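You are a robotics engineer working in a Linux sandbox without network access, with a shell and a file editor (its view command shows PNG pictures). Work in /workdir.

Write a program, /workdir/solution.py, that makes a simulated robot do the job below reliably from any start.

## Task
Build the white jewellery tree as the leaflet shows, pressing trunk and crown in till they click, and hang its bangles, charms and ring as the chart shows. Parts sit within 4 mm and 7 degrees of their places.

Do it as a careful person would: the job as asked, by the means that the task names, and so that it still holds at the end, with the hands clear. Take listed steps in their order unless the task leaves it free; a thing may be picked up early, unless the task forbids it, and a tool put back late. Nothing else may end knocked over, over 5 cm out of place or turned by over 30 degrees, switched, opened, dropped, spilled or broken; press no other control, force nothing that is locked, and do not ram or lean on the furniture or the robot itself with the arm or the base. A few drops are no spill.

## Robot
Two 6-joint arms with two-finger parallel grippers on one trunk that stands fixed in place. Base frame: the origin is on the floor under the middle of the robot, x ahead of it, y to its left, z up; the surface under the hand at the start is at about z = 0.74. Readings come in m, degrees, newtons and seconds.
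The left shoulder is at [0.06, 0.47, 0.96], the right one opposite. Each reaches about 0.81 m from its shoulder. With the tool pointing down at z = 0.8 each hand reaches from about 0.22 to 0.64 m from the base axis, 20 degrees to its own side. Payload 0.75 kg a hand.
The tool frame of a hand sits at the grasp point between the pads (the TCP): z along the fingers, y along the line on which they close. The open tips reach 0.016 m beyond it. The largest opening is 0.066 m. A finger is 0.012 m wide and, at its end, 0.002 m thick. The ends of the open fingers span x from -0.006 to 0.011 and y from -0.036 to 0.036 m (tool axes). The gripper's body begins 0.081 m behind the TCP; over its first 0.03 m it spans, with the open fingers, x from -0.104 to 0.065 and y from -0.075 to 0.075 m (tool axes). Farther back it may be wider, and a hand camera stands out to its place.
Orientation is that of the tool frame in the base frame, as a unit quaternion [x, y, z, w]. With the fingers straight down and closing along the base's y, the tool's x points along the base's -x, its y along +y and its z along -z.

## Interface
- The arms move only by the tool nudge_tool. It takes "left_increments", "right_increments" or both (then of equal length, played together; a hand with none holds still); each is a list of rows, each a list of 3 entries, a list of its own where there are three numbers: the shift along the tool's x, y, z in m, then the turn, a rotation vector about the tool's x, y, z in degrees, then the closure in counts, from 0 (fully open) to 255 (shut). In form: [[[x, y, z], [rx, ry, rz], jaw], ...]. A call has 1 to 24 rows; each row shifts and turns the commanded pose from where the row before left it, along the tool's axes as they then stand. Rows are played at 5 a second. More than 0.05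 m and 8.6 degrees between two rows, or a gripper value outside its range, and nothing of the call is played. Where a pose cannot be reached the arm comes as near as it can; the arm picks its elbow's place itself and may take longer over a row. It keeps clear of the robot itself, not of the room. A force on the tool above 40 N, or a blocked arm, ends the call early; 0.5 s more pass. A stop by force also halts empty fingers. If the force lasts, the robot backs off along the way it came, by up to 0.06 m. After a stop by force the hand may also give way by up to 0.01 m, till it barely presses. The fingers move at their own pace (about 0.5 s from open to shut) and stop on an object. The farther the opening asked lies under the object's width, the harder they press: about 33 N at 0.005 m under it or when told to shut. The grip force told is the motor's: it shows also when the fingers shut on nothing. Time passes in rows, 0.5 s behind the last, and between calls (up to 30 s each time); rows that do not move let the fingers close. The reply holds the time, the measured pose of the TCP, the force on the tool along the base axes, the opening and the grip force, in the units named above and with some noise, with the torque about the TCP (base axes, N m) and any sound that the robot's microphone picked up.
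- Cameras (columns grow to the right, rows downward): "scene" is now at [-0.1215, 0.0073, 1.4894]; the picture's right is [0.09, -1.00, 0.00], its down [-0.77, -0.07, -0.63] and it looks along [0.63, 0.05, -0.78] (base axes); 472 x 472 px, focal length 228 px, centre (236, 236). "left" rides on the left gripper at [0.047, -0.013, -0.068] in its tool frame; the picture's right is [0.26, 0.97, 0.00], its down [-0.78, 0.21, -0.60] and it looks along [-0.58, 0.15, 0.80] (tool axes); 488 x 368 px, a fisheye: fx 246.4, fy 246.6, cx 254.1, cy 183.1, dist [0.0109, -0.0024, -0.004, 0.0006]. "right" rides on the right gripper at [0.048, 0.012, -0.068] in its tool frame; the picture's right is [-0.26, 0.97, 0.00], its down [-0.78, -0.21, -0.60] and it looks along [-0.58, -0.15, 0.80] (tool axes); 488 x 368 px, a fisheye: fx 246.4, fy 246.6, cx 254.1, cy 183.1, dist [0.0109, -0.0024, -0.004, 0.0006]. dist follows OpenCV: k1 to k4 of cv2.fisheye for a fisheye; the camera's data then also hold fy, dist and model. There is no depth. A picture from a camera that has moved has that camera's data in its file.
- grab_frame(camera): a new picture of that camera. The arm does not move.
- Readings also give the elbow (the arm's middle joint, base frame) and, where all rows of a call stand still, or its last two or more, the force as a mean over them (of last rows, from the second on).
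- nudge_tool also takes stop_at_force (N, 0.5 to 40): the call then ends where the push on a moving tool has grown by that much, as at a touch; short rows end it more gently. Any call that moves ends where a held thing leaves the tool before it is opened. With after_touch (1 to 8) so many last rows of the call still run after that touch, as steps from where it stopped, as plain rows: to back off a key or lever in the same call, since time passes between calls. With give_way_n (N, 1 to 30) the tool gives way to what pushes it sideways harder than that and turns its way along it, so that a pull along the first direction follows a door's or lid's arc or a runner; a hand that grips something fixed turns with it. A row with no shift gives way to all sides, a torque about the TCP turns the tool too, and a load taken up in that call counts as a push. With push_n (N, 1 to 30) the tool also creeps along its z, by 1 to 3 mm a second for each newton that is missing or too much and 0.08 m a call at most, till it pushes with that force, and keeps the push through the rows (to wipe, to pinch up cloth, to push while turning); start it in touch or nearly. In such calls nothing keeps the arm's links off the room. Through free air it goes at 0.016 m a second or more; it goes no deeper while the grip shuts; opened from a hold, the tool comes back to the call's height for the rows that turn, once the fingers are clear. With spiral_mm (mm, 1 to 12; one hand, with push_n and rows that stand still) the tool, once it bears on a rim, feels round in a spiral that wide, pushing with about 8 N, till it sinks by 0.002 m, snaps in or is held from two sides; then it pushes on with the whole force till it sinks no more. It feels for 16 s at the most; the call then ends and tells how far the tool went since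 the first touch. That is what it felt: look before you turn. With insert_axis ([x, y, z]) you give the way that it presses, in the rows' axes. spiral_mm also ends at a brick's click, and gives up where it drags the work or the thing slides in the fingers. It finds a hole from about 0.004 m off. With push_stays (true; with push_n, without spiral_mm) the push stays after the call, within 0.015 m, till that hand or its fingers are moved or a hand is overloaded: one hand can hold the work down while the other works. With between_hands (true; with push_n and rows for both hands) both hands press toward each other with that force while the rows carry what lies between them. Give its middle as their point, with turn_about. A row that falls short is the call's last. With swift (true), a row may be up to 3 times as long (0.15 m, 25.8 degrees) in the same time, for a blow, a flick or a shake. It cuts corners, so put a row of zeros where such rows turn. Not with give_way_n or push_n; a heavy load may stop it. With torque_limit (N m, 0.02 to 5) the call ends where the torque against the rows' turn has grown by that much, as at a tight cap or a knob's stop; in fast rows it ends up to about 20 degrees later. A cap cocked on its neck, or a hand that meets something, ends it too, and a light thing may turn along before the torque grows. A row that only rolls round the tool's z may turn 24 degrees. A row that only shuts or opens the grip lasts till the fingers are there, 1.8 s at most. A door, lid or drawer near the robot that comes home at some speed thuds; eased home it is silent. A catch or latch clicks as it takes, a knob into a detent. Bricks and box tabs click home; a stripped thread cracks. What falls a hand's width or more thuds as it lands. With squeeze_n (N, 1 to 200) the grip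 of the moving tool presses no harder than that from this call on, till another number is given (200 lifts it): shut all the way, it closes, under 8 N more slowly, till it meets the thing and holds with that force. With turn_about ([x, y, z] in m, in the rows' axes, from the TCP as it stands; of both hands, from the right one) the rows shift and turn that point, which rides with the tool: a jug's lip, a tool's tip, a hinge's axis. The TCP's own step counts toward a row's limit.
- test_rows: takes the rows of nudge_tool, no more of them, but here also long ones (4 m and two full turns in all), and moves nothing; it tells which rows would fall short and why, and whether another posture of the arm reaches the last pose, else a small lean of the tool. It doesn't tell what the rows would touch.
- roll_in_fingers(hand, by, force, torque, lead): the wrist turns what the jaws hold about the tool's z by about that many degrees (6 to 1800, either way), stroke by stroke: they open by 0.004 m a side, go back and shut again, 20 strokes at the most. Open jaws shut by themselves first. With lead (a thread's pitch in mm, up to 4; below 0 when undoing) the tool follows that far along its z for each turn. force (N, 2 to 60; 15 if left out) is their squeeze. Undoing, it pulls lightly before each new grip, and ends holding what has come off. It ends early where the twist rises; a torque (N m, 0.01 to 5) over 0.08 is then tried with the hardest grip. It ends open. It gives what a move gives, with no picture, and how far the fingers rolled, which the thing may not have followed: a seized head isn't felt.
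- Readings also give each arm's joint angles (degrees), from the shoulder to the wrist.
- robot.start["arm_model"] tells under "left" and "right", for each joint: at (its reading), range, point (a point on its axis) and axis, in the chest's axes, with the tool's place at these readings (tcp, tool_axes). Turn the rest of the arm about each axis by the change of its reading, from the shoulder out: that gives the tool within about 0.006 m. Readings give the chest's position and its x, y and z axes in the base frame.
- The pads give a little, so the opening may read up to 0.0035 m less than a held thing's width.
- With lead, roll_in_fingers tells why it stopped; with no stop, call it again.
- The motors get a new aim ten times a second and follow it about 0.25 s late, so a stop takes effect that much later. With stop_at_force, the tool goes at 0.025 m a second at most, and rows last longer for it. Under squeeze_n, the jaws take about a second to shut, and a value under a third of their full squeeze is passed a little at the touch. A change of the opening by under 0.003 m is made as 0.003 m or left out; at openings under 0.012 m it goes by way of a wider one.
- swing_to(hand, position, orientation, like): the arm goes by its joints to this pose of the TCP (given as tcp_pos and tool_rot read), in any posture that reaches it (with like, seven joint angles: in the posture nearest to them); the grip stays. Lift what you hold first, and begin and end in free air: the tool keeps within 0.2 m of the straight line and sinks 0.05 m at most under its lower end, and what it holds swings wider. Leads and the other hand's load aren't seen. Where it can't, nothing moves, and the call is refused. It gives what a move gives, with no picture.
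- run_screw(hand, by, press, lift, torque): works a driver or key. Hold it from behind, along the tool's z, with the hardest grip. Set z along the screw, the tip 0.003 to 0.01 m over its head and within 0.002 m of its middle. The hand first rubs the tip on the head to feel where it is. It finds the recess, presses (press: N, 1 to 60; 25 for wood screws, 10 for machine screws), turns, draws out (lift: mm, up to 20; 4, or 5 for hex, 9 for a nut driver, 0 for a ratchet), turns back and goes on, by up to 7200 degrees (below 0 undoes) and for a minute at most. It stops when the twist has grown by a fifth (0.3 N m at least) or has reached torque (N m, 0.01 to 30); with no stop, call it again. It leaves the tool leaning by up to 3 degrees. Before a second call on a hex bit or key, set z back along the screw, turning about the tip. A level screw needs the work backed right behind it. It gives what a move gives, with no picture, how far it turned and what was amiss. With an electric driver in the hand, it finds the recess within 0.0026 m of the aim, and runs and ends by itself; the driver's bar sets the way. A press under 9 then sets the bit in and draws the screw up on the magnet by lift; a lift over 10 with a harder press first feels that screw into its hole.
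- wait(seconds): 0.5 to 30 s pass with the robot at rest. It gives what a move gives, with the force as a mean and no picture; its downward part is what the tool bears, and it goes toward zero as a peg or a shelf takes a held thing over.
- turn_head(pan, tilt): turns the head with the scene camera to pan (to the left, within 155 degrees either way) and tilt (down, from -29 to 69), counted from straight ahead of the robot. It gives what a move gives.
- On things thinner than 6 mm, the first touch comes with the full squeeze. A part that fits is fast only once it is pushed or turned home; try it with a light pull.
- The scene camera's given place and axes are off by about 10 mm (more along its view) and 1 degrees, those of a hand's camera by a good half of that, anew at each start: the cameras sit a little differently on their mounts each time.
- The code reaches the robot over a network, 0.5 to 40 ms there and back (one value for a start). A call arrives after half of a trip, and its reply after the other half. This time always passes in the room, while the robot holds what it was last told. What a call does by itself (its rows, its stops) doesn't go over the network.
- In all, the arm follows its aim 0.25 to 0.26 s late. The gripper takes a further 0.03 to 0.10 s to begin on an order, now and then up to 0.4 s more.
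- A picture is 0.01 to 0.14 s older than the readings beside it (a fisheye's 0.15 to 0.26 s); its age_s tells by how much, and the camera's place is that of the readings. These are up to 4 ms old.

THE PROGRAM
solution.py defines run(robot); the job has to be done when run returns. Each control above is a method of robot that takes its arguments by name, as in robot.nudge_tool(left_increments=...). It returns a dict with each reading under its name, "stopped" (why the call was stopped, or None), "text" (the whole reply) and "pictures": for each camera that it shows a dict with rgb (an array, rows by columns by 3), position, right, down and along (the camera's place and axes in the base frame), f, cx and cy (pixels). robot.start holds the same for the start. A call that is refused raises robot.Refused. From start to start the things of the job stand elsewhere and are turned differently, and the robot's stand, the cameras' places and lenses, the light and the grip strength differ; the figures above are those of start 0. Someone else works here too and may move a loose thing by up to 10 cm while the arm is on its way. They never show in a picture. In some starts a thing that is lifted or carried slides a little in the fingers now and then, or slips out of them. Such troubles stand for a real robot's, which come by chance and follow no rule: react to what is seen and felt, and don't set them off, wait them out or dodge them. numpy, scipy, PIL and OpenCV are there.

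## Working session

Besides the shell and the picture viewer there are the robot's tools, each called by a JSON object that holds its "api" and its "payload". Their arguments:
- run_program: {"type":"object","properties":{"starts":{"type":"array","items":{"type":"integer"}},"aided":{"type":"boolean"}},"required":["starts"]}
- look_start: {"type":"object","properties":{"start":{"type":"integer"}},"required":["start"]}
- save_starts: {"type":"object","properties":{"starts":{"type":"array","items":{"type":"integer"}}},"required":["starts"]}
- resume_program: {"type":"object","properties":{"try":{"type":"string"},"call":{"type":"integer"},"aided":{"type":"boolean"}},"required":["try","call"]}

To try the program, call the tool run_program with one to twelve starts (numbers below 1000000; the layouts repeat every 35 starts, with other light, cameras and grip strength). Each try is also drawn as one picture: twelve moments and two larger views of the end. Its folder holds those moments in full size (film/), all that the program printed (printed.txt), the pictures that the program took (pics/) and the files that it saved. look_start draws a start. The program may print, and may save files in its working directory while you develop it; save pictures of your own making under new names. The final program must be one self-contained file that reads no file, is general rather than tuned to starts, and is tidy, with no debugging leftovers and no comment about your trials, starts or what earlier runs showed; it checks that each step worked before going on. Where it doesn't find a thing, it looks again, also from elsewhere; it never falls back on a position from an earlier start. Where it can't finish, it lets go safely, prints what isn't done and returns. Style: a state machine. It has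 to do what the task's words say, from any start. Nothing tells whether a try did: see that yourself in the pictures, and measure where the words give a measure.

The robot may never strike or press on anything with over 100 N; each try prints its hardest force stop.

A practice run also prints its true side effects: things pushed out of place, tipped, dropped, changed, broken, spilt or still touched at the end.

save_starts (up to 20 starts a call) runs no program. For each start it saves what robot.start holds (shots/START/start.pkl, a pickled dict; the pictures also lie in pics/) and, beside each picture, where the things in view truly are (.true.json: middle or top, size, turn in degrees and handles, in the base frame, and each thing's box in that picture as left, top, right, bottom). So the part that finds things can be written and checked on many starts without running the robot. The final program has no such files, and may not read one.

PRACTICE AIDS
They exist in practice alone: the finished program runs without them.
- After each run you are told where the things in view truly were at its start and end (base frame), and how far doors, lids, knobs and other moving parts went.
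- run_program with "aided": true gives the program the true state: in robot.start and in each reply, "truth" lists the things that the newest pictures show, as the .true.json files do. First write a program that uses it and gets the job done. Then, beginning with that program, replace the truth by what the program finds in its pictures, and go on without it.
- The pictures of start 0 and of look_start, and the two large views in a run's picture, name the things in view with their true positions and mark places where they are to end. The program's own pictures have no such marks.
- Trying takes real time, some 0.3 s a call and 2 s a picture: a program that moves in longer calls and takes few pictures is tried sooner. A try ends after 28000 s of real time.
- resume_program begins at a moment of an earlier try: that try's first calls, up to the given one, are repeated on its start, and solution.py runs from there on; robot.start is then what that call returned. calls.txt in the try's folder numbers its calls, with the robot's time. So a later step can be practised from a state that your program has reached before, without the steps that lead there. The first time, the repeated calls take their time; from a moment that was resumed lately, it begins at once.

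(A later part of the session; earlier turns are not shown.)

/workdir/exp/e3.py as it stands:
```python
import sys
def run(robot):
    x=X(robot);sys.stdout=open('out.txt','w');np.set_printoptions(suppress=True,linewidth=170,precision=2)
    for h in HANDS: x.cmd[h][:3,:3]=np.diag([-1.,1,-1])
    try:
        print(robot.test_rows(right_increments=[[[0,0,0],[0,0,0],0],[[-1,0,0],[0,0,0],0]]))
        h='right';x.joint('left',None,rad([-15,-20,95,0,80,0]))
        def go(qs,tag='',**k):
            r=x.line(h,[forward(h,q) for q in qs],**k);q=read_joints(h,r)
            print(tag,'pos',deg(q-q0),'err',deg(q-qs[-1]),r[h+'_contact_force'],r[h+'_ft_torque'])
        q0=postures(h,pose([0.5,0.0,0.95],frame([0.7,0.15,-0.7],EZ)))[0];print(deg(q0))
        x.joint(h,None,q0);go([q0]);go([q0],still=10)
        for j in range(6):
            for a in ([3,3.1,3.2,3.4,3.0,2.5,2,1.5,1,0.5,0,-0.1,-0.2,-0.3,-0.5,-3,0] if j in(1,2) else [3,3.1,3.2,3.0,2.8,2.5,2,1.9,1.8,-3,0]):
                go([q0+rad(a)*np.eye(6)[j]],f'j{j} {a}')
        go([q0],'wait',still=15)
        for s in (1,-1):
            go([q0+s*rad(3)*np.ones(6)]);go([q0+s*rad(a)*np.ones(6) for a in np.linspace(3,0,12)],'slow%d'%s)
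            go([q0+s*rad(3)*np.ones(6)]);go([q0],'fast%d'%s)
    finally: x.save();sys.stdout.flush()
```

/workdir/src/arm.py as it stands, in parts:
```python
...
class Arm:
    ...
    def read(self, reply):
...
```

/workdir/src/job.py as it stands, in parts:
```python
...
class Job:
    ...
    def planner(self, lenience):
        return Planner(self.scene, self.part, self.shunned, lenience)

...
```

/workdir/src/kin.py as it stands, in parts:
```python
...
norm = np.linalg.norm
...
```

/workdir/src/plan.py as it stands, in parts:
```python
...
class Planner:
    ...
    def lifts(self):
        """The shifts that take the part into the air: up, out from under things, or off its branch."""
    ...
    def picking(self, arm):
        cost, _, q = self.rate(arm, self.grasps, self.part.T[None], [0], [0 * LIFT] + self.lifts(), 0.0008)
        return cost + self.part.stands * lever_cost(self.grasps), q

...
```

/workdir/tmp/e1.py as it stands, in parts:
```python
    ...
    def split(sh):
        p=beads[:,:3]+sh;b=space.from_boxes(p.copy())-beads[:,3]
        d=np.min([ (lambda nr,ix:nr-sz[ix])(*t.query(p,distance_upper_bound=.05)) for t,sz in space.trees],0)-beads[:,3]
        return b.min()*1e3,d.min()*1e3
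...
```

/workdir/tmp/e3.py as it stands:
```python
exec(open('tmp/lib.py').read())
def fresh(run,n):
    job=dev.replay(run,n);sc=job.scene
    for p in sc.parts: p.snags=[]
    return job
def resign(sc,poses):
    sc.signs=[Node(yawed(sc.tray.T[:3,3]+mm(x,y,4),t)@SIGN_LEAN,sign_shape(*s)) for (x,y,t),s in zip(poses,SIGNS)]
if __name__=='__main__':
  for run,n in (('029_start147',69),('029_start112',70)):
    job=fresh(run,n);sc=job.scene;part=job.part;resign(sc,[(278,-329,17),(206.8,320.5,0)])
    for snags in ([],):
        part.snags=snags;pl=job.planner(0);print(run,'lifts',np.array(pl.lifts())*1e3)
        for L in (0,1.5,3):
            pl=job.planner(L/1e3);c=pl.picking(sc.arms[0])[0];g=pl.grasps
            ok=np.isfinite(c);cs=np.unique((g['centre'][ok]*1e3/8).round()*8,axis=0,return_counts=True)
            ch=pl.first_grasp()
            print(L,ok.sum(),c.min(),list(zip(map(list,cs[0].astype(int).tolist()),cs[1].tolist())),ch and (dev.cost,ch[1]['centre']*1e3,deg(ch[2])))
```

View /workdir/tmp/a.png

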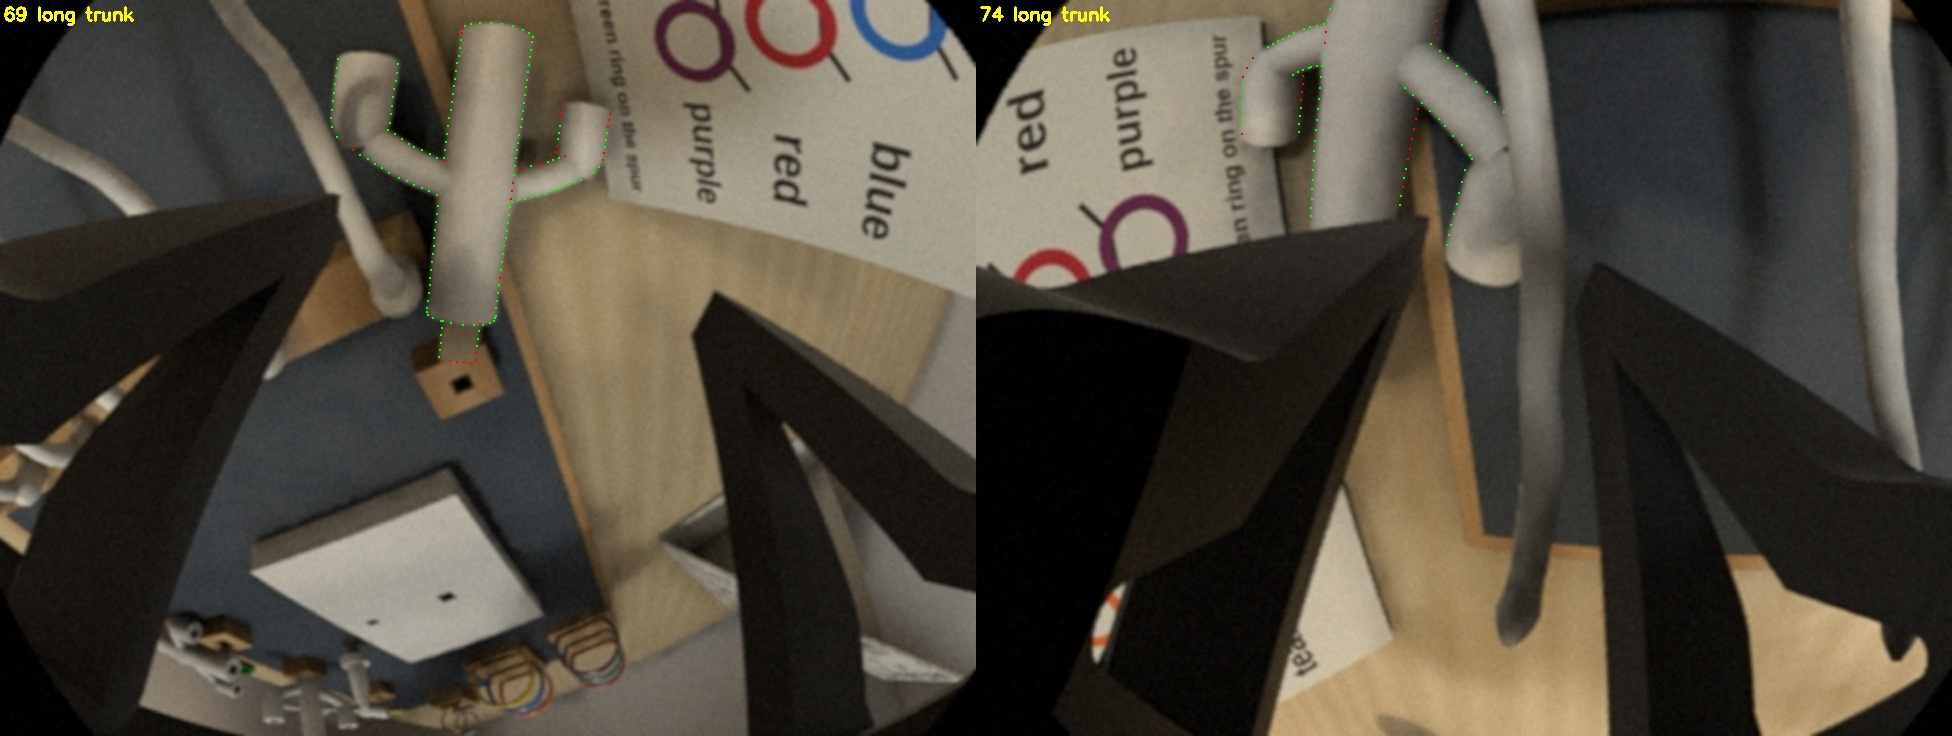

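```bash
cd /workdir && cat src/parts.py
```

```text
# ------------------------------------------------------ the kit (sizes in mm)

TABLE = 0.74

# Length, radius, turn of the arms, half sides of the peg and of the socket; long to short.
TRUNKS = ((89.8, 11.0, 24, (4.3, 5.9), (4.12, 5.63)),
          (75.3, 10.27, -26, (3.7, 5.3), (3.59, 4.91)),
          (60.0, 9.5, 22, (3.2, 4.7), (3.06, 4.26)))
CUP_REACH, CUP_DROP, CROWN_TURN, PEG = 38, 15.5, -31, 14.5
# Each bough's stem, and how far out its dip lies; all boughs are alike from their dips on.
BOUGHS = ((((0, 11.7, 23.1), (0, 31.9, 27.9), (0, 55.6, 29.3)), 79.5),
          (((0, 11.1, 22.4), (0, 24.5, 27.6), (0, 38.1, 29.7)), 61.1),
          (((0, 6.9, 18.0), (0, 18.5, 28.0), (0, 22.4, 29.4)), 45.3))
DIP_HEIGHT = 26.2
BOUGH_END = ((0, -14.4, 0), (0, 14.4, 0), (0, 28.0, 9.1), (-1.8, 36.5, 17.0), (-2.0, 42.7, 24.0), (-1.3, 49.5, 33.0))
TWIGS = (((0.8, 26.1, 7.1), (5.8, 43.4, 9.0), (7.2, 50.6, 12.2)),
         ((-1.2, -53.7, 3.2), (-2.5, -48.7, 11.7), (-4.5, -46.4, 25.5)))
CROWN_ARM = ((0, 31.7), (10.4, 48.1), (18.3, 56.7), (29.7, 64.5), (39.9, 61.9), (56.8, 62.2),
             (68.5, 71.1), (76.6, 81.0))
CROWN_TWIG = ((2.3, -0.6, 72.7), (-8.7, 4.8, 89.2), (-11.7, 6.7, 99.3))
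HEART = ((3.1, -16.4), (9.4, -16.5), (14.0, -19.5), (15.0, -24.7), (12.9, -29.4), (0, -42.0))
SQUARE = ((6.2, -16.8), (13.3, -16.8), (13.3, -43.2), (0, -43.2))
# Place and half side of the wooden holders for the trunks, the crown and the spur.
HOLDERS = ((-115, 130, 15.7), (-115, 20, 15.0), (-115, -85, 14.6), (-105, -205, 14.0), (125, 160, 14.0))
HOLDER_TOP, MAT_TOP = 26.2, 11
FOOT_PLACE = (55.3, 0, 32.6)
# Width and height of the leaflet and of the chart, and the way that they lean.
SIGNS, SIGN_LEAN = ((421, 299), (241, 181)), pose(R=rot(rad(30) * EY))
# Angles by which a hoop may hang askew on its branch, and the dislike of each.
HANGING_SKEWS = {0: 0, -3.5: 2, 3.5: 2, -25: 45, 25: 45}


def tray_shape():
    shape = Shape(WOOD, 5)
    shape.box(0, 0, 160, 370, 0, MAT_TOP)
    shape.outline((0, 0, MAT_TOP), 152.9, 363.0, outward=-1)
    for x, y, half in HOLDERS:
        shape.block(x, y, half, half, MAT_TOP, HOLDER_TOP)
    shape.block(2.6, 215.3, 130.6, 13.0, MAT_TOP, 26.5)
    shape.block(28.4, -267, 33.6, 65.8, MAT_TOP, 22.2)
    shape.block(120.4, -267, 33.4, 65.8, MAT_TOP, 22.0)
    shape.block(-61.8, -322.6, 21.3, 31.2, MAT_TOP, 32.5)
    return shape


def surroundings_shape():
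    """The walls, and the stretch of the table where other things stand."""
    shape = Shape()
    shape.box(0, -900, 1500, 190, -700, 1500)
    shape.box(560, 0, 190, 1500, -700, 1500)
    shape.box(80, 850, 300, 400, 0, 70)
    return shape


def stand_shape():
    shape = Shape()
    shape.box(-125, 0, 305, 800, 0, 845)
    shape.box(-200, 0, 200, 250, 0, 1700)
    for side in (1, -1):
        shape.box(40, 470 * side, 70, 60, 0, 990)
    return shape


def sign_shape(width, height):
    """A card that stands on the y axis, and the room that its prop takes up behind it."""
    shape = Shape(WHITE, 6)
    for side in (1, -1):
        shape.line((0, side * width / 2, 0), (0, side * width / 2, height), side * EY)
        shape.line((0, -width / 2, (side > 0) * height), (0, width / 2, (side > 0) * height), side * EZ)
    shape.box(0.25 * height - 2, 0, 0.25 * height, width / 2 + 5, 0, height + 5)
    return shape


def foot_shape():
    shape = Shape(WHITE, 3)
    shape.block(-15, 0, 60.3, 102.7, -22, 0, sides=False)
    shape.outline((0, 0, 0), 4.78, 6.41, outward=-1)
    shape.outline((-55, 0, 0), 3.65, 3.65, outward=-1)
    return shape


def trunk_shape(length, radius, turn, peg, socket):
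    shape = Shape()
    shape.drum(0, length, radius, radius - 0.38)
    shape.outline((0, 0, length), *socket, outward=-1)
    shape.peg(*peg, PEG)
    for side in (1, -1):
        out = side * rot(EZ * rad(turn))[:, 1]
        cup, bend = CUP_REACH * out + (length - CUP_DROP) * EZ, 24.5 * out + (length - 43.3) * EZ
        shape.rod(cup, cup - 19 * EZ, 8.1, flat_ends=True)
        shape.rod(cup - 19 * EZ, cup - 24.2 * EZ, 8.1, 4.9)
        shape.circle(cup, 8.1, EZ)
        shape.outline(cup, 3.55, 3.55, turn, -1)
        shape.rod((length - 51.5) * EZ, bend, 4.92)
        shape.rod(bend, cup - 21.3 * EZ, 4.92)
    return shape


def crown_shape():
    shape = Shape()
    shape.rod((0, 0, 0), (0, 0, 31.7), 8.65, 8.37, flat_ends=True)
    shape.circle(np.zeros(3), 8.65)
    shape.ball((0, 0, 31.7), 8.37)
    shape.limb(np.outer((31.7, 60, 85, 108.5), EZ), 4.02, 3.6, 2.63, 2.53)
    shape.peg(2.9, 4.1, PEG)
    for turn in (CROWN_TURN, CROWN_TURN + 180):
        side = yawed((0, 0, 0), turn)
        shape.limb(apply(side, np.insert(CROWN_ARM, 0, 0, axis=1)), 3.95, 2.57, 2.03)
        shape.limb(apply(side, CROWN_TWIG), 1.77)
    return shape


def bough_shape(spine, twigs):
    shape = Shape()
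    shape.rod((0, 0, 0), spine[0], 7.75, 7.12, flat_ends=True)
    shape.circle(np.zeros(3), 7.75)
    shape.ball(spine[0], 7.12)
    shape.peg(3.27, 3.27, PEG)
    shape.limb(spine, 6.0, 3.93, 3.8, 3.45, 2.95, 3.14, 2.87, 2.69, 2.25, 2.46)
    for twig in twigs:
        shape.limb(twig, 1.62, 1.82)
    return shape


def spur_shape():
    shape = Shape()
    shape.drum(0, 7.3, 11.5, 11.5)
    shape.beads = np.zeros((0, 4))
    shape.fill(7.7 * compass(12) + 3.65 * EZ, 4.1)
    shape.limb(np.outer((7.3, 30, 43.3), EZ), 6.93, 6.25, 3.7)
    shape.peg(3.27, 3.27, PEG)
    return shape


def band_shape(colour, *size):
    shape = Shape(colour)
    shape.band(*size)
    return shape


def charm_shape(metal, face_colour, plate):
    shape = band_shape(metal, 15.7, 13.8, 3.6)
    shape.material = face_colour
    shape.box(0, -25, 10, 7, -2, 2)
    outline = np.array(plate + tuple((-x, y) for x, y in plate[-2::-1]))
    for a, b in itertools.pairwise(np.insert(outline, 2, 0, axis=1)):
        shape.fill(0.88 * np.linspace(a, b, 2 + int(norm(b - a) / 5))[1:] - 3.5 * EY, 2.2)
        for face in (EZ, -EZ):
            shape.line(a + 2.2 * face, b + 2.2 * face, unit(cross(EZ, b - a)), face, ANY, rim=True)
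    shape.fill(grid((-5, 0, 5), (-23, -28, -33), [0]), 2.2)
    return shape


# ------------------------------------------------------------------- grasps

# The tool's pose in the part's frame, and the middle and the axis of the stretch that is pinched.
GRASP = np.dtype([("T", float, (4, 4)), ("width", float), ("cost", float), ("centre", float, 3), ("axis", float, 3)])


def pinches(centre, closing, toward, tilts, width, cost, depths=(8, 4)):
    """Tool poses that close along a direction on a place (mm), tilted about that direction."""
    tilt, side, depth = grid(rad(tilts), (1, -1), depths).T[..., None]
    y, z = side * closing, np.cos(tilt) * toward + np.sin(tilt) * cross(closing, toward)
    x = cross(y, z)
    grasps = np.zeros(len(x), GRASP)
    place = np.divide(centre, 1e3) - PAD_MIDDLE * x - (FINGER_TIP - depth / 1e3) * z
    grasps["T"][:, :3], grasps["T"][:, 3, 3] = np.stack([x, y, z, place], -1), 1
    grasps["width"], grasps["cost"] = width / 1e3, cost + 1.5 * (depth[:, 0] != depths[0])
    grasps["centre"] = np.divide(centre, 1e3)
    return grasps


def round_pinches(centre, axis, up, width, cost, depths=(8, 4), step=15):
    """Grasps across a round stretch, from all sides; some of them close exactly level."""
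    level = unit(cross(axis, up + [0, 2e-3, 3e-3]))
    tilts = [tilt for tilt in np.arange(-165, 166, step) if abs(tilt) >= 15]
    grasps = np.concatenate([pinches(centre, rot(axis * turn) @ level, -axis, tilts, width, cost, depths)
                             for turn in rad(np.arange(0, 180, step))])
    grasps["axis"] = axis
    return grasps


def jiggled(grasps, count):
    """Many grasps near each given one: tilted a little, and turned about and shifted along a round stretch."""
    grasps = np.repeat(grasps, count)
    T, (tilt, turn, shift) = grasps["T"], random.uniform(-1, 1, (3, len(grasps), 1))
    turns = Rotation.from_rotvec(rad(8) * turn * grasps["axis"]) * Rotation.from_rotvec(rad(9) * tilt * T[:, :3, 1])
    T[:, :3] = turns.as_matrix() @ shifted(T, -grasps["centre"])[:, :3]
    T[:, :3, 3] += grasps["centre"] + 0.003 * shift * grasps["axis"]
    return grasps


def rim_pinches(radius, width, cost, depths):
    """Grasps on both faces of a ring's rim."""
    return np.concatenate([pinches(radius * out, EZ, -out, (-40, -20, 0, 20, 40), width, cost, depths)
                           for out in compass(24)])


def wall_pinches(radius, wall, cost):
    """Grasps on the inside and outside of a band's wall."""
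    return np.concatenate([pinches(radius * out + 2 * end, out, -end, (-45, -20, 0, 20, 45), wall, cost, (5,))
                           for out in compass(24) for end in (EZ, -EZ)])


def tip_pinches(centre, closing, width, cost):
    """Grasps on the edges of a thin part that lies on either face: the fingertips reach just past its middle."""
    grasps = np.concatenate([pinches(centre + face, closing, face, (-55, -40, -20, 0, 20, 40, 55), width, cost, (0,))
                             for face in (EZ, -EZ)])
    T = grasps["T"]
    T[:, :3, 3] -= TIP_HALF_WIDTH * np.sign((T[:, 2, :1] * T[:, 2, 2:3]).round(3)) * T[:, :3, 0]
    grasps["cost"] += 3 * np.abs(T[:, 2, 0])
    return grasps


def turns_about_z(count, overturned=False):
    turns = [yawed((0, 0, 0), 360 * k / count) for k in range(count)]
    return np.array(turns + [T @ pose(R=rot(np.pi * EX)) for T in turns] * overturned)


def mm(*values):
    return np.array(values, float) / 1e3


def mat_places(height):
    return [pose(place / 1e3) for place in grid((-130, -60), range(-270, 140, 40), [MAT_TOP + height])]


class Part(Node):
    """A loose part: how it may be gripped, where the kit keeps it and where it has to go.

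    The seat is its pose on its support, at home or at a stopover on the tray; the way is the
    list of offsets from there (in the support's axes) through which it is brought in. A peg that
    balks is tried with each of the twists (degrees), and slides home by itself over its free fall.
    """

    symmetries, skews = turns_about_z(1), {0: 0}
    peg, slack, free_fall, least_share = 0.0, 0.001, 0.0025, 0.3
    trial_twists = (0, 0, 0, 3, -3, 6, -6)
    has_catch = hides_turn = False

    def __init__(self, name, shape, slot, support, seat, way):
        super().__init__(np.eye(4), shape)
        self.name, self.slot, self.way = name, slot, np.array(way)
        self.support, self.seat = self.home = support, seat
        self.found = self.placed = False
        self.times_given_up, self.snags = 0, []

    @property
    def goal(self):
        return self.support.T @ self.seat

    @property
    def homeward(self):
        return self.support is self.home[0]

    @property
    def clicks(self):
        return self.has_catch and self.homeward

    def stopovers(self):
        """Poses on the tray in which it can wait for its turn, and the dislike of each."""
        return [(self.slot, 0)] * bool(self.peg)

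    def endings(self):
        """The turns against its seat in which the part may be left, and the dislike of each."""
        turns = np.array([pose(R=rot(rad(skew) * EY)) @ self.symmetries for skew in self.skews])
        return turns.reshape(-1, 4, 4), np.repeat(list(self.skews.values()), len(self.symmetries))

    @property
    def stands(self):
        """Whether its peg points down, as it does in a socket."""
        return bool(self.peg and self.T[2, 2] > 0.99)

    def telling_sights(self):
        """The lines, in its own frame, along which a second camera best sees how it is held."""
        return unit([(0, 0.87, -0.5), (0, -0.87, -0.5)]) @ self.local[:3, :3]

    def presume_in_slot(self, tray):
        """Place the part where the kit keeps it; says whether the kit has such a place."""
        if self.slot is not None:
            self.doubt(1, 2).parent, self.local = tray, self.slot
        return self.slot is not None

    def look_alikes(self, T):
        """The poses that its colour alone does not tell from a pose."""
        return [T]

    def sits(self):
        """Whether it was seen in its place. A peg that seems to lie deeper than its seat is home."""
        sunk = np.clip((self.goal - self.T)[2, 3], 0, self.peg)
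        distance, angle = gap(shifted(self.T, sunk * EZ), self.nearest_turn(self.goal))
        return distance < 0.0035 and (angle < 6 or self.hides_turn) if self.peg else distance < 0.012

    def nearest_turn(self, T):
        """The one of the equivalent forms of a pose that is nearest to the part's own."""
        forms = T @ self.symmetries
        return forms[np.einsum("nij,ij->n", forms[:, :3, :3], self.T[:3, :3]).argmax()]


class Trunk(Part):
    symmetries = turns_about_z(2)
    peg, has_catch = PEG / 1e3, True

    def __init__(self, name, size, support, height):
        self.length, self.radius, self.turn = TRUNKS[size][:3]
        super().__init__(name, trunk_shape(*TRUNKS[size]), pose(mm(*HOLDERS[size][:2], HOLDER_TOP)),
                         support, pose(mm(0, 0, height)), [mm(0, 0, 26), mm(0, 0, 0)])

    def grasps(self, up):
        out = CUP_REACH * rot(EZ * rad(self.turn))[:, 1]
        width, cups = 2 * self.radius, np.array([out, -out]) + (self.length - CUP_DROP - 8) * EZ
        return np.concatenate([round_pinches(z * EZ, EZ, up, width, 0) for z in np.linspace(14, self.length - 9, 4)]
                              + [round_pinches(z * EZ, EZ, up, width, 3, (4,)) for z in (4, self.length - 4)]
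                              + [round_pinches(cup, EZ, up, 16.2, 2, (4,)) for cup in cups])


class Crown(Part):
    symmetries = turns_about_z(2)
    peg, has_catch = PEG / 1e3, True

    def __init__(self, support):
        super().__init__("crown", crown_shape(), pose(mm(*HOLDERS[3][:2], HOLDER_TOP)),
                         support, pose(mm(0, 0, support.length)), [mm(0, 0, 26), mm(0, 0, 0)])

    def grasps(self, up):
        out = rot(EZ * rad(CROWN_TURN))[:, 1]
        return np.concatenate([round_pinches(z * EZ, EZ, up, width, cost)
                               for z, width, cost in ((13, 16.8, 0), (23, 16.8, 0), (60, 7, 3))]
                              + [round_pinches(r * out + 62 * EZ, out, up, 5.5, 5) for r in (-48, 48)])


class Bough(Part):
    peg = PEG / 1e3

    def __init__(self, name, size, rank, support, side):
        stem, reach = BOUGHS[size]
        self.dip = np.array([0, reach, DIP_HEIGHT])
        self.spine = np.vstack([12 * EZ, stem, self.dip + BOUGH_END])
        cup = yawed(mm(0, 0, support.length - CUP_DROP), support.turn + 90 * (1 + SIDE[side]))
        super().__init__(name, bough_shape(self.spine, [self.dip + twig for twig in TWIGS[:2 - size]]),
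                         pose(mm(-115.4 + 47.2 * rank, 215.8, 27.6), rot(-rad(3.3) * EX)),
                         support, cup @ pose(mm(0, CUP_REACH, 0)), [mm(0, 0, 24), mm(0, 0, 0)])

    def grasps(self, up):
        grasps, dip = [round_pinches(9 * EZ, EZ, up, 14.8, 0, (6, 3), step=7.5)], self.dip[1]
        for y, width, cost, step in ((11, 8, 1, 7.5), (18, 7.6, 1, 15), (25, 7.4, 1, 15), (33, 7.0, 1, 15),
                                     (dip - 7, 6.2, 1, 15), (dip + 7, 6.2, 1, 15), (dip + 39, 5, 2, 15)):
            a, b = np.transpose([np.interp([y - 2, y + 2], self.spine[:, 1], values) for values in self.spine.T])
            grasps.append(round_pinches((a + b) / 2, unit(b - a), up, width, cost, (5,), step))
        return np.concatenate(grasps)


class Spur(Part):
    symmetries = turns_about_z(4)
    peg, free_fall, hides_turn = PEG / 1e3, 0.0095, True
    trial_twists = (0, 0, 4, -4, 8, -8, 0)

    def __init__(self, foot):
        super().__init__("spur", spur_shape(), pose(mm(*HOLDERS[4][:2], HOLDER_TOP)),
                         foot, pose(mm(-55, 0, 0)), [mm(0, 0, 24), mm(0, 0, 0)])

    def grasps(self, up):
        stretches = (4, 23, 3), (18, 13.4, 1), (23, 13, 0), (29, 12.5, 0), (37, 10, 2)
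        return np.concatenate([round_pinches(z * EZ, EZ, up, width, cost) for z, width, cost in stretches])

    def telling_sights(self):
        return unit(0.7 * compass(12) + EZ)

    def stopovers(self):
        holders = [pose(mm(x, y, HOLDER_TOP)) for x, y, _ in HOLDERS[:3] + HOLDERS[4:]]
        return [(T, 0) for T in holders] + [(T, 8) for T in mat_places(PEG)]


class Ring(Part):
    symmetries, least_share = turns_about_z(24, overturned=True), 0.19

    def __init__(self, spur):
        super().__init__("green ring", band_shape(GREEN, 12.2, 9.25, 9.2), None, spur, pose(mm(0, 0, 12.3)),
                         [mm(0, 0, 52), mm(0, 0, 28), mm(0, 0, 5)])

    def grasps(self, up):
        return np.concatenate([round_pinches(z * EZ, EZ, up, 25, 0, (6, 4)) for z in (-4, 0, 4)]
                              + [rim_pinches(11, 10, 2, (4,))])

    def stopovers(self):
        return [(T, 0) for T in mat_places(4.6)]


class Bangle(Part):
    symmetries, skews = turns_about_z(24, overturned=True), HANGING_SKEWS
    slack, least_share = 0.004, 0.19

    def __init__(self, name, colour, slot, bough):
        upright = rot(np.pi / 2 * EX)
        super().__init__(name, band_shape(colour, 32.26, 29.54, 11.1), pose(mm(*slot, 43), upright),
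                         bough, pose((bough.dip - 26.3 * EZ) / 1e3, upright),
                         [mm(2, 76, 49), mm(2, 44, 47), mm(0, 0, 20), mm(0, 0, 3)])

    def grasps(self, up):
        return np.concatenate([rim_pinches(31, 12, 0, (6,)), wall_pinches(31, 3.2, 1.5)])


class Charm(Part):
    symmetries = np.array([np.eye(4), pose(R=rot(np.pi * EY))])
    skews, slack, least_share = HANGING_SKEWS, 0.002, 0.25

    def __init__(self, name, shape, slot, crown, side):
        arm, upright = yawed((0, 0, 0), CROWN_TURN + 90 * (1 + SIDE[side])), rot(np.pi / 2 * EX)
        super().__init__(name, shape, pose(mm(*slot, 54.5), upright),
                         crown, arm @ pose(mm(0, 48.5, 51), upright),
                         apply(arm, [mm(0, 44, 31), mm(0, 27, 28), mm(0, 13, 15), mm(0, 0, 8), mm(0, 0, 2)]))

    def grasps(self, up):
        spans = [(-25 * EY, EX, 29)] + [(0 * EY, out, 31) for out in compass(12)[[0, 1, 5]]]
        walls = [(14.7 * out, out, 3) for out in compass(12)[:7]]
        return np.concatenate(
            [rim_pinches(14.7, 4.4, 0.5, (6, 4)), pinches(-30 * EY, EZ, EY, range(-120, 121, 15), 4.4, 0, (3,))]
            + [pinches(centre, out, EZ, range(0, 360, 15), width, 2, (5,)) for centre, out, width in spans]
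            + [tip_pinches(*span, 9) for span in spans + walls])

    def look_alikes(self, T):
        plate = mm(0, -28, 0)
        as_given, level = T @ pose(plate), pose(apply(T, plate))
        return [base @ turn @ pose(-plate) for base in (as_given, level) for turn in turns_about_z(36)]


def kit(foot):
    """All the parts in the leaflet's order, each bound for its place on the chart."""
    sizes, trunks = ("long", "medium", "short"), []
    for size, word in enumerate(sizes):
        trunks.append(Trunk(word + " trunk", size, *((trunks[-1], trunks[-1].length) if trunks else (foot, 0))))
    crown, spur = Crown(trunks[-1]), Spur(foot)
    boughs = {(word, side): Bough(f"{word} {side} bough", size, 2 * size + k, trunks[size], side)
              for size, word in enumerate(sizes) for k, side in enumerate(("right", "left"))}
    bangles = [Bangle(name + " bangle", colour, slot, boughs[place]) for name, colour, slot, place in (
        ("teal", TEAL, (120, -267), ("long", "left")), ("purple", PURPLE, (120, -215), ("long", "right")),
        ("yellow", YELLOW, (28, -215), ("medium", "left")), ("red", RED, (120, -319), ("medium", "right")),
        ("orange", ORANGE, (28, -319), ("short", "left")), ("blue", BLUE, (28, -267), ("short", "right")))]
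    charms = [Charm("square charm", charm_shape(SILVER, VIOLET, SQUARE), (-62, -345), crown, "left"),
              Charm("heart charm", charm_shape(GOLD, GOLD, HEART), (-62, -300), crown, "right")]
    return trunks + [crown] + list(boughs.values()) + [spur, Ring(spur)] + bangles + charms
```

```bash
cd /workdir && export OMP_NUM_THREADS=1 OPENBLAS_NUM_THREADS=1 && cat > tmp/e5.py <<'EOF'
exec(open('tmp/e3.py').read().split("if __name__")[0])
for run,n in (('029_start147',69),):
    job=fresh(run,n);sc=job.scene;part=job.part;resign(sc,[(278,-329,17),(206.8,320.5,0)])
    def show(pl,c):
        g=pl.grasps
        ok=np.isfinite(c);cs=np.unique((g['centre'][ok]*1e3/8).round()*8,axis=0,return_counts=True)
        return int(ok.sum()),float(round(c.min(),1)),list(zip(map(list,cs[0].astype(int).tolist()),cs[1].tolist()))
    for L in (0,1.5,3,5):
        pl=job.planner(L/1e3);print(L,np.array(pl.lifts())[-1]*1e3,[show(pl,pl.picking(a)[0]) for a in sc.arms])
    for p in sc.parts:
        if p is not part and p.found and norm(p.middle-part.middle)<0.2:
            p.found=False
            for L in (0,2.5):
                pl=job.planner(L/1e3);print('without',p.name,L,np.array(pl.lifts())[-1]*1e3,[show(pl,pl.picking(a)[0]) for a in sc.arms])
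            p.found=True
    s=sc.signs;sc.signs=[]
    pl=job.planner(0);print('without signs',np.array(pl.lifts())[-1]*1e3,[show(pl,pl.picking(a)[0]) for a in sc.arms])
EOF
time python3 tmp/e5.py; ls -d runs/*start7 runs/*start42 runs/*start77 2>/dev/null; for r in $(ls -d runs/*start7 runs/*start42 runs/*start77); do echo $r; grep -m6 -E "plan |grip |SETBACK" $r/out.txt; done; du -sh runs; df -h /workdir | tail -1
```

```text
0 [ 4.   -6.93 40.  ] [(0, inf, []), (0, inf, [])]
1.5 [ 4.   -6.93 40.  ] [(0, inf, []), (0, inf, [])]
3 [ 4.   -6.93 40.  ] [(0, inf, []), (0, inf, [])]
5 [ 4.   -6.93 40.  ] [(4, 3.1, [([0, 0, 0], 4)]), (0, inf, [])]
without medium right bough 0 [ 4.   -6.93 40.  ] [(0, inf, []), (0, inf, [])]
without medium right bough 2.5 [ 4.   -6.93 40.  ] [(0, inf, []), (0, inf, [])]
without medium left bough 0 [ 4.   -6.93 40.  ] [(0, inf, []), (0, inf, [])]
without medium left bough 2.5 [ 4.   -6.93 40.  ] [(0, inf, []), (0, inf, [])]
without short right bough 0 [ 4.   -6.93 40.  ] [(0, inf, []), (0, inf, [])]
without short right bough 2.5 [ 4.   -6.93 40.  ] [(0, inf, []), (0, inf, [])]
without short left bough 0 [ 4.    6.93 40.  ] [(22, 0.6, [([0, 0, 0], 2), ([16, -32, 64], 20)]), (0, inf, [])]
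without short left bough 2.5 [ 4.    6.93 40.  ] [(30, 0.6, [([0, 0, 0], 8), ([0, 0, 16], 2), ([16, -32, 64], 20)]), (0, inf, [])]
without signs [ 8.  0. 40.] [(0, inf, []), (0, inf, [])]
8.9G	runs
/dev/vda        252G   11G   71G  13% /
real	0m22.706s
user	0m20.782s
sys	0m1.872s
ls: cannot access 'runs/*start7': No such file or directory
ls: cannot access 'runs/*start42': No such file or directory
ls: cannot access 'runs/*start77': No such file or directory
```

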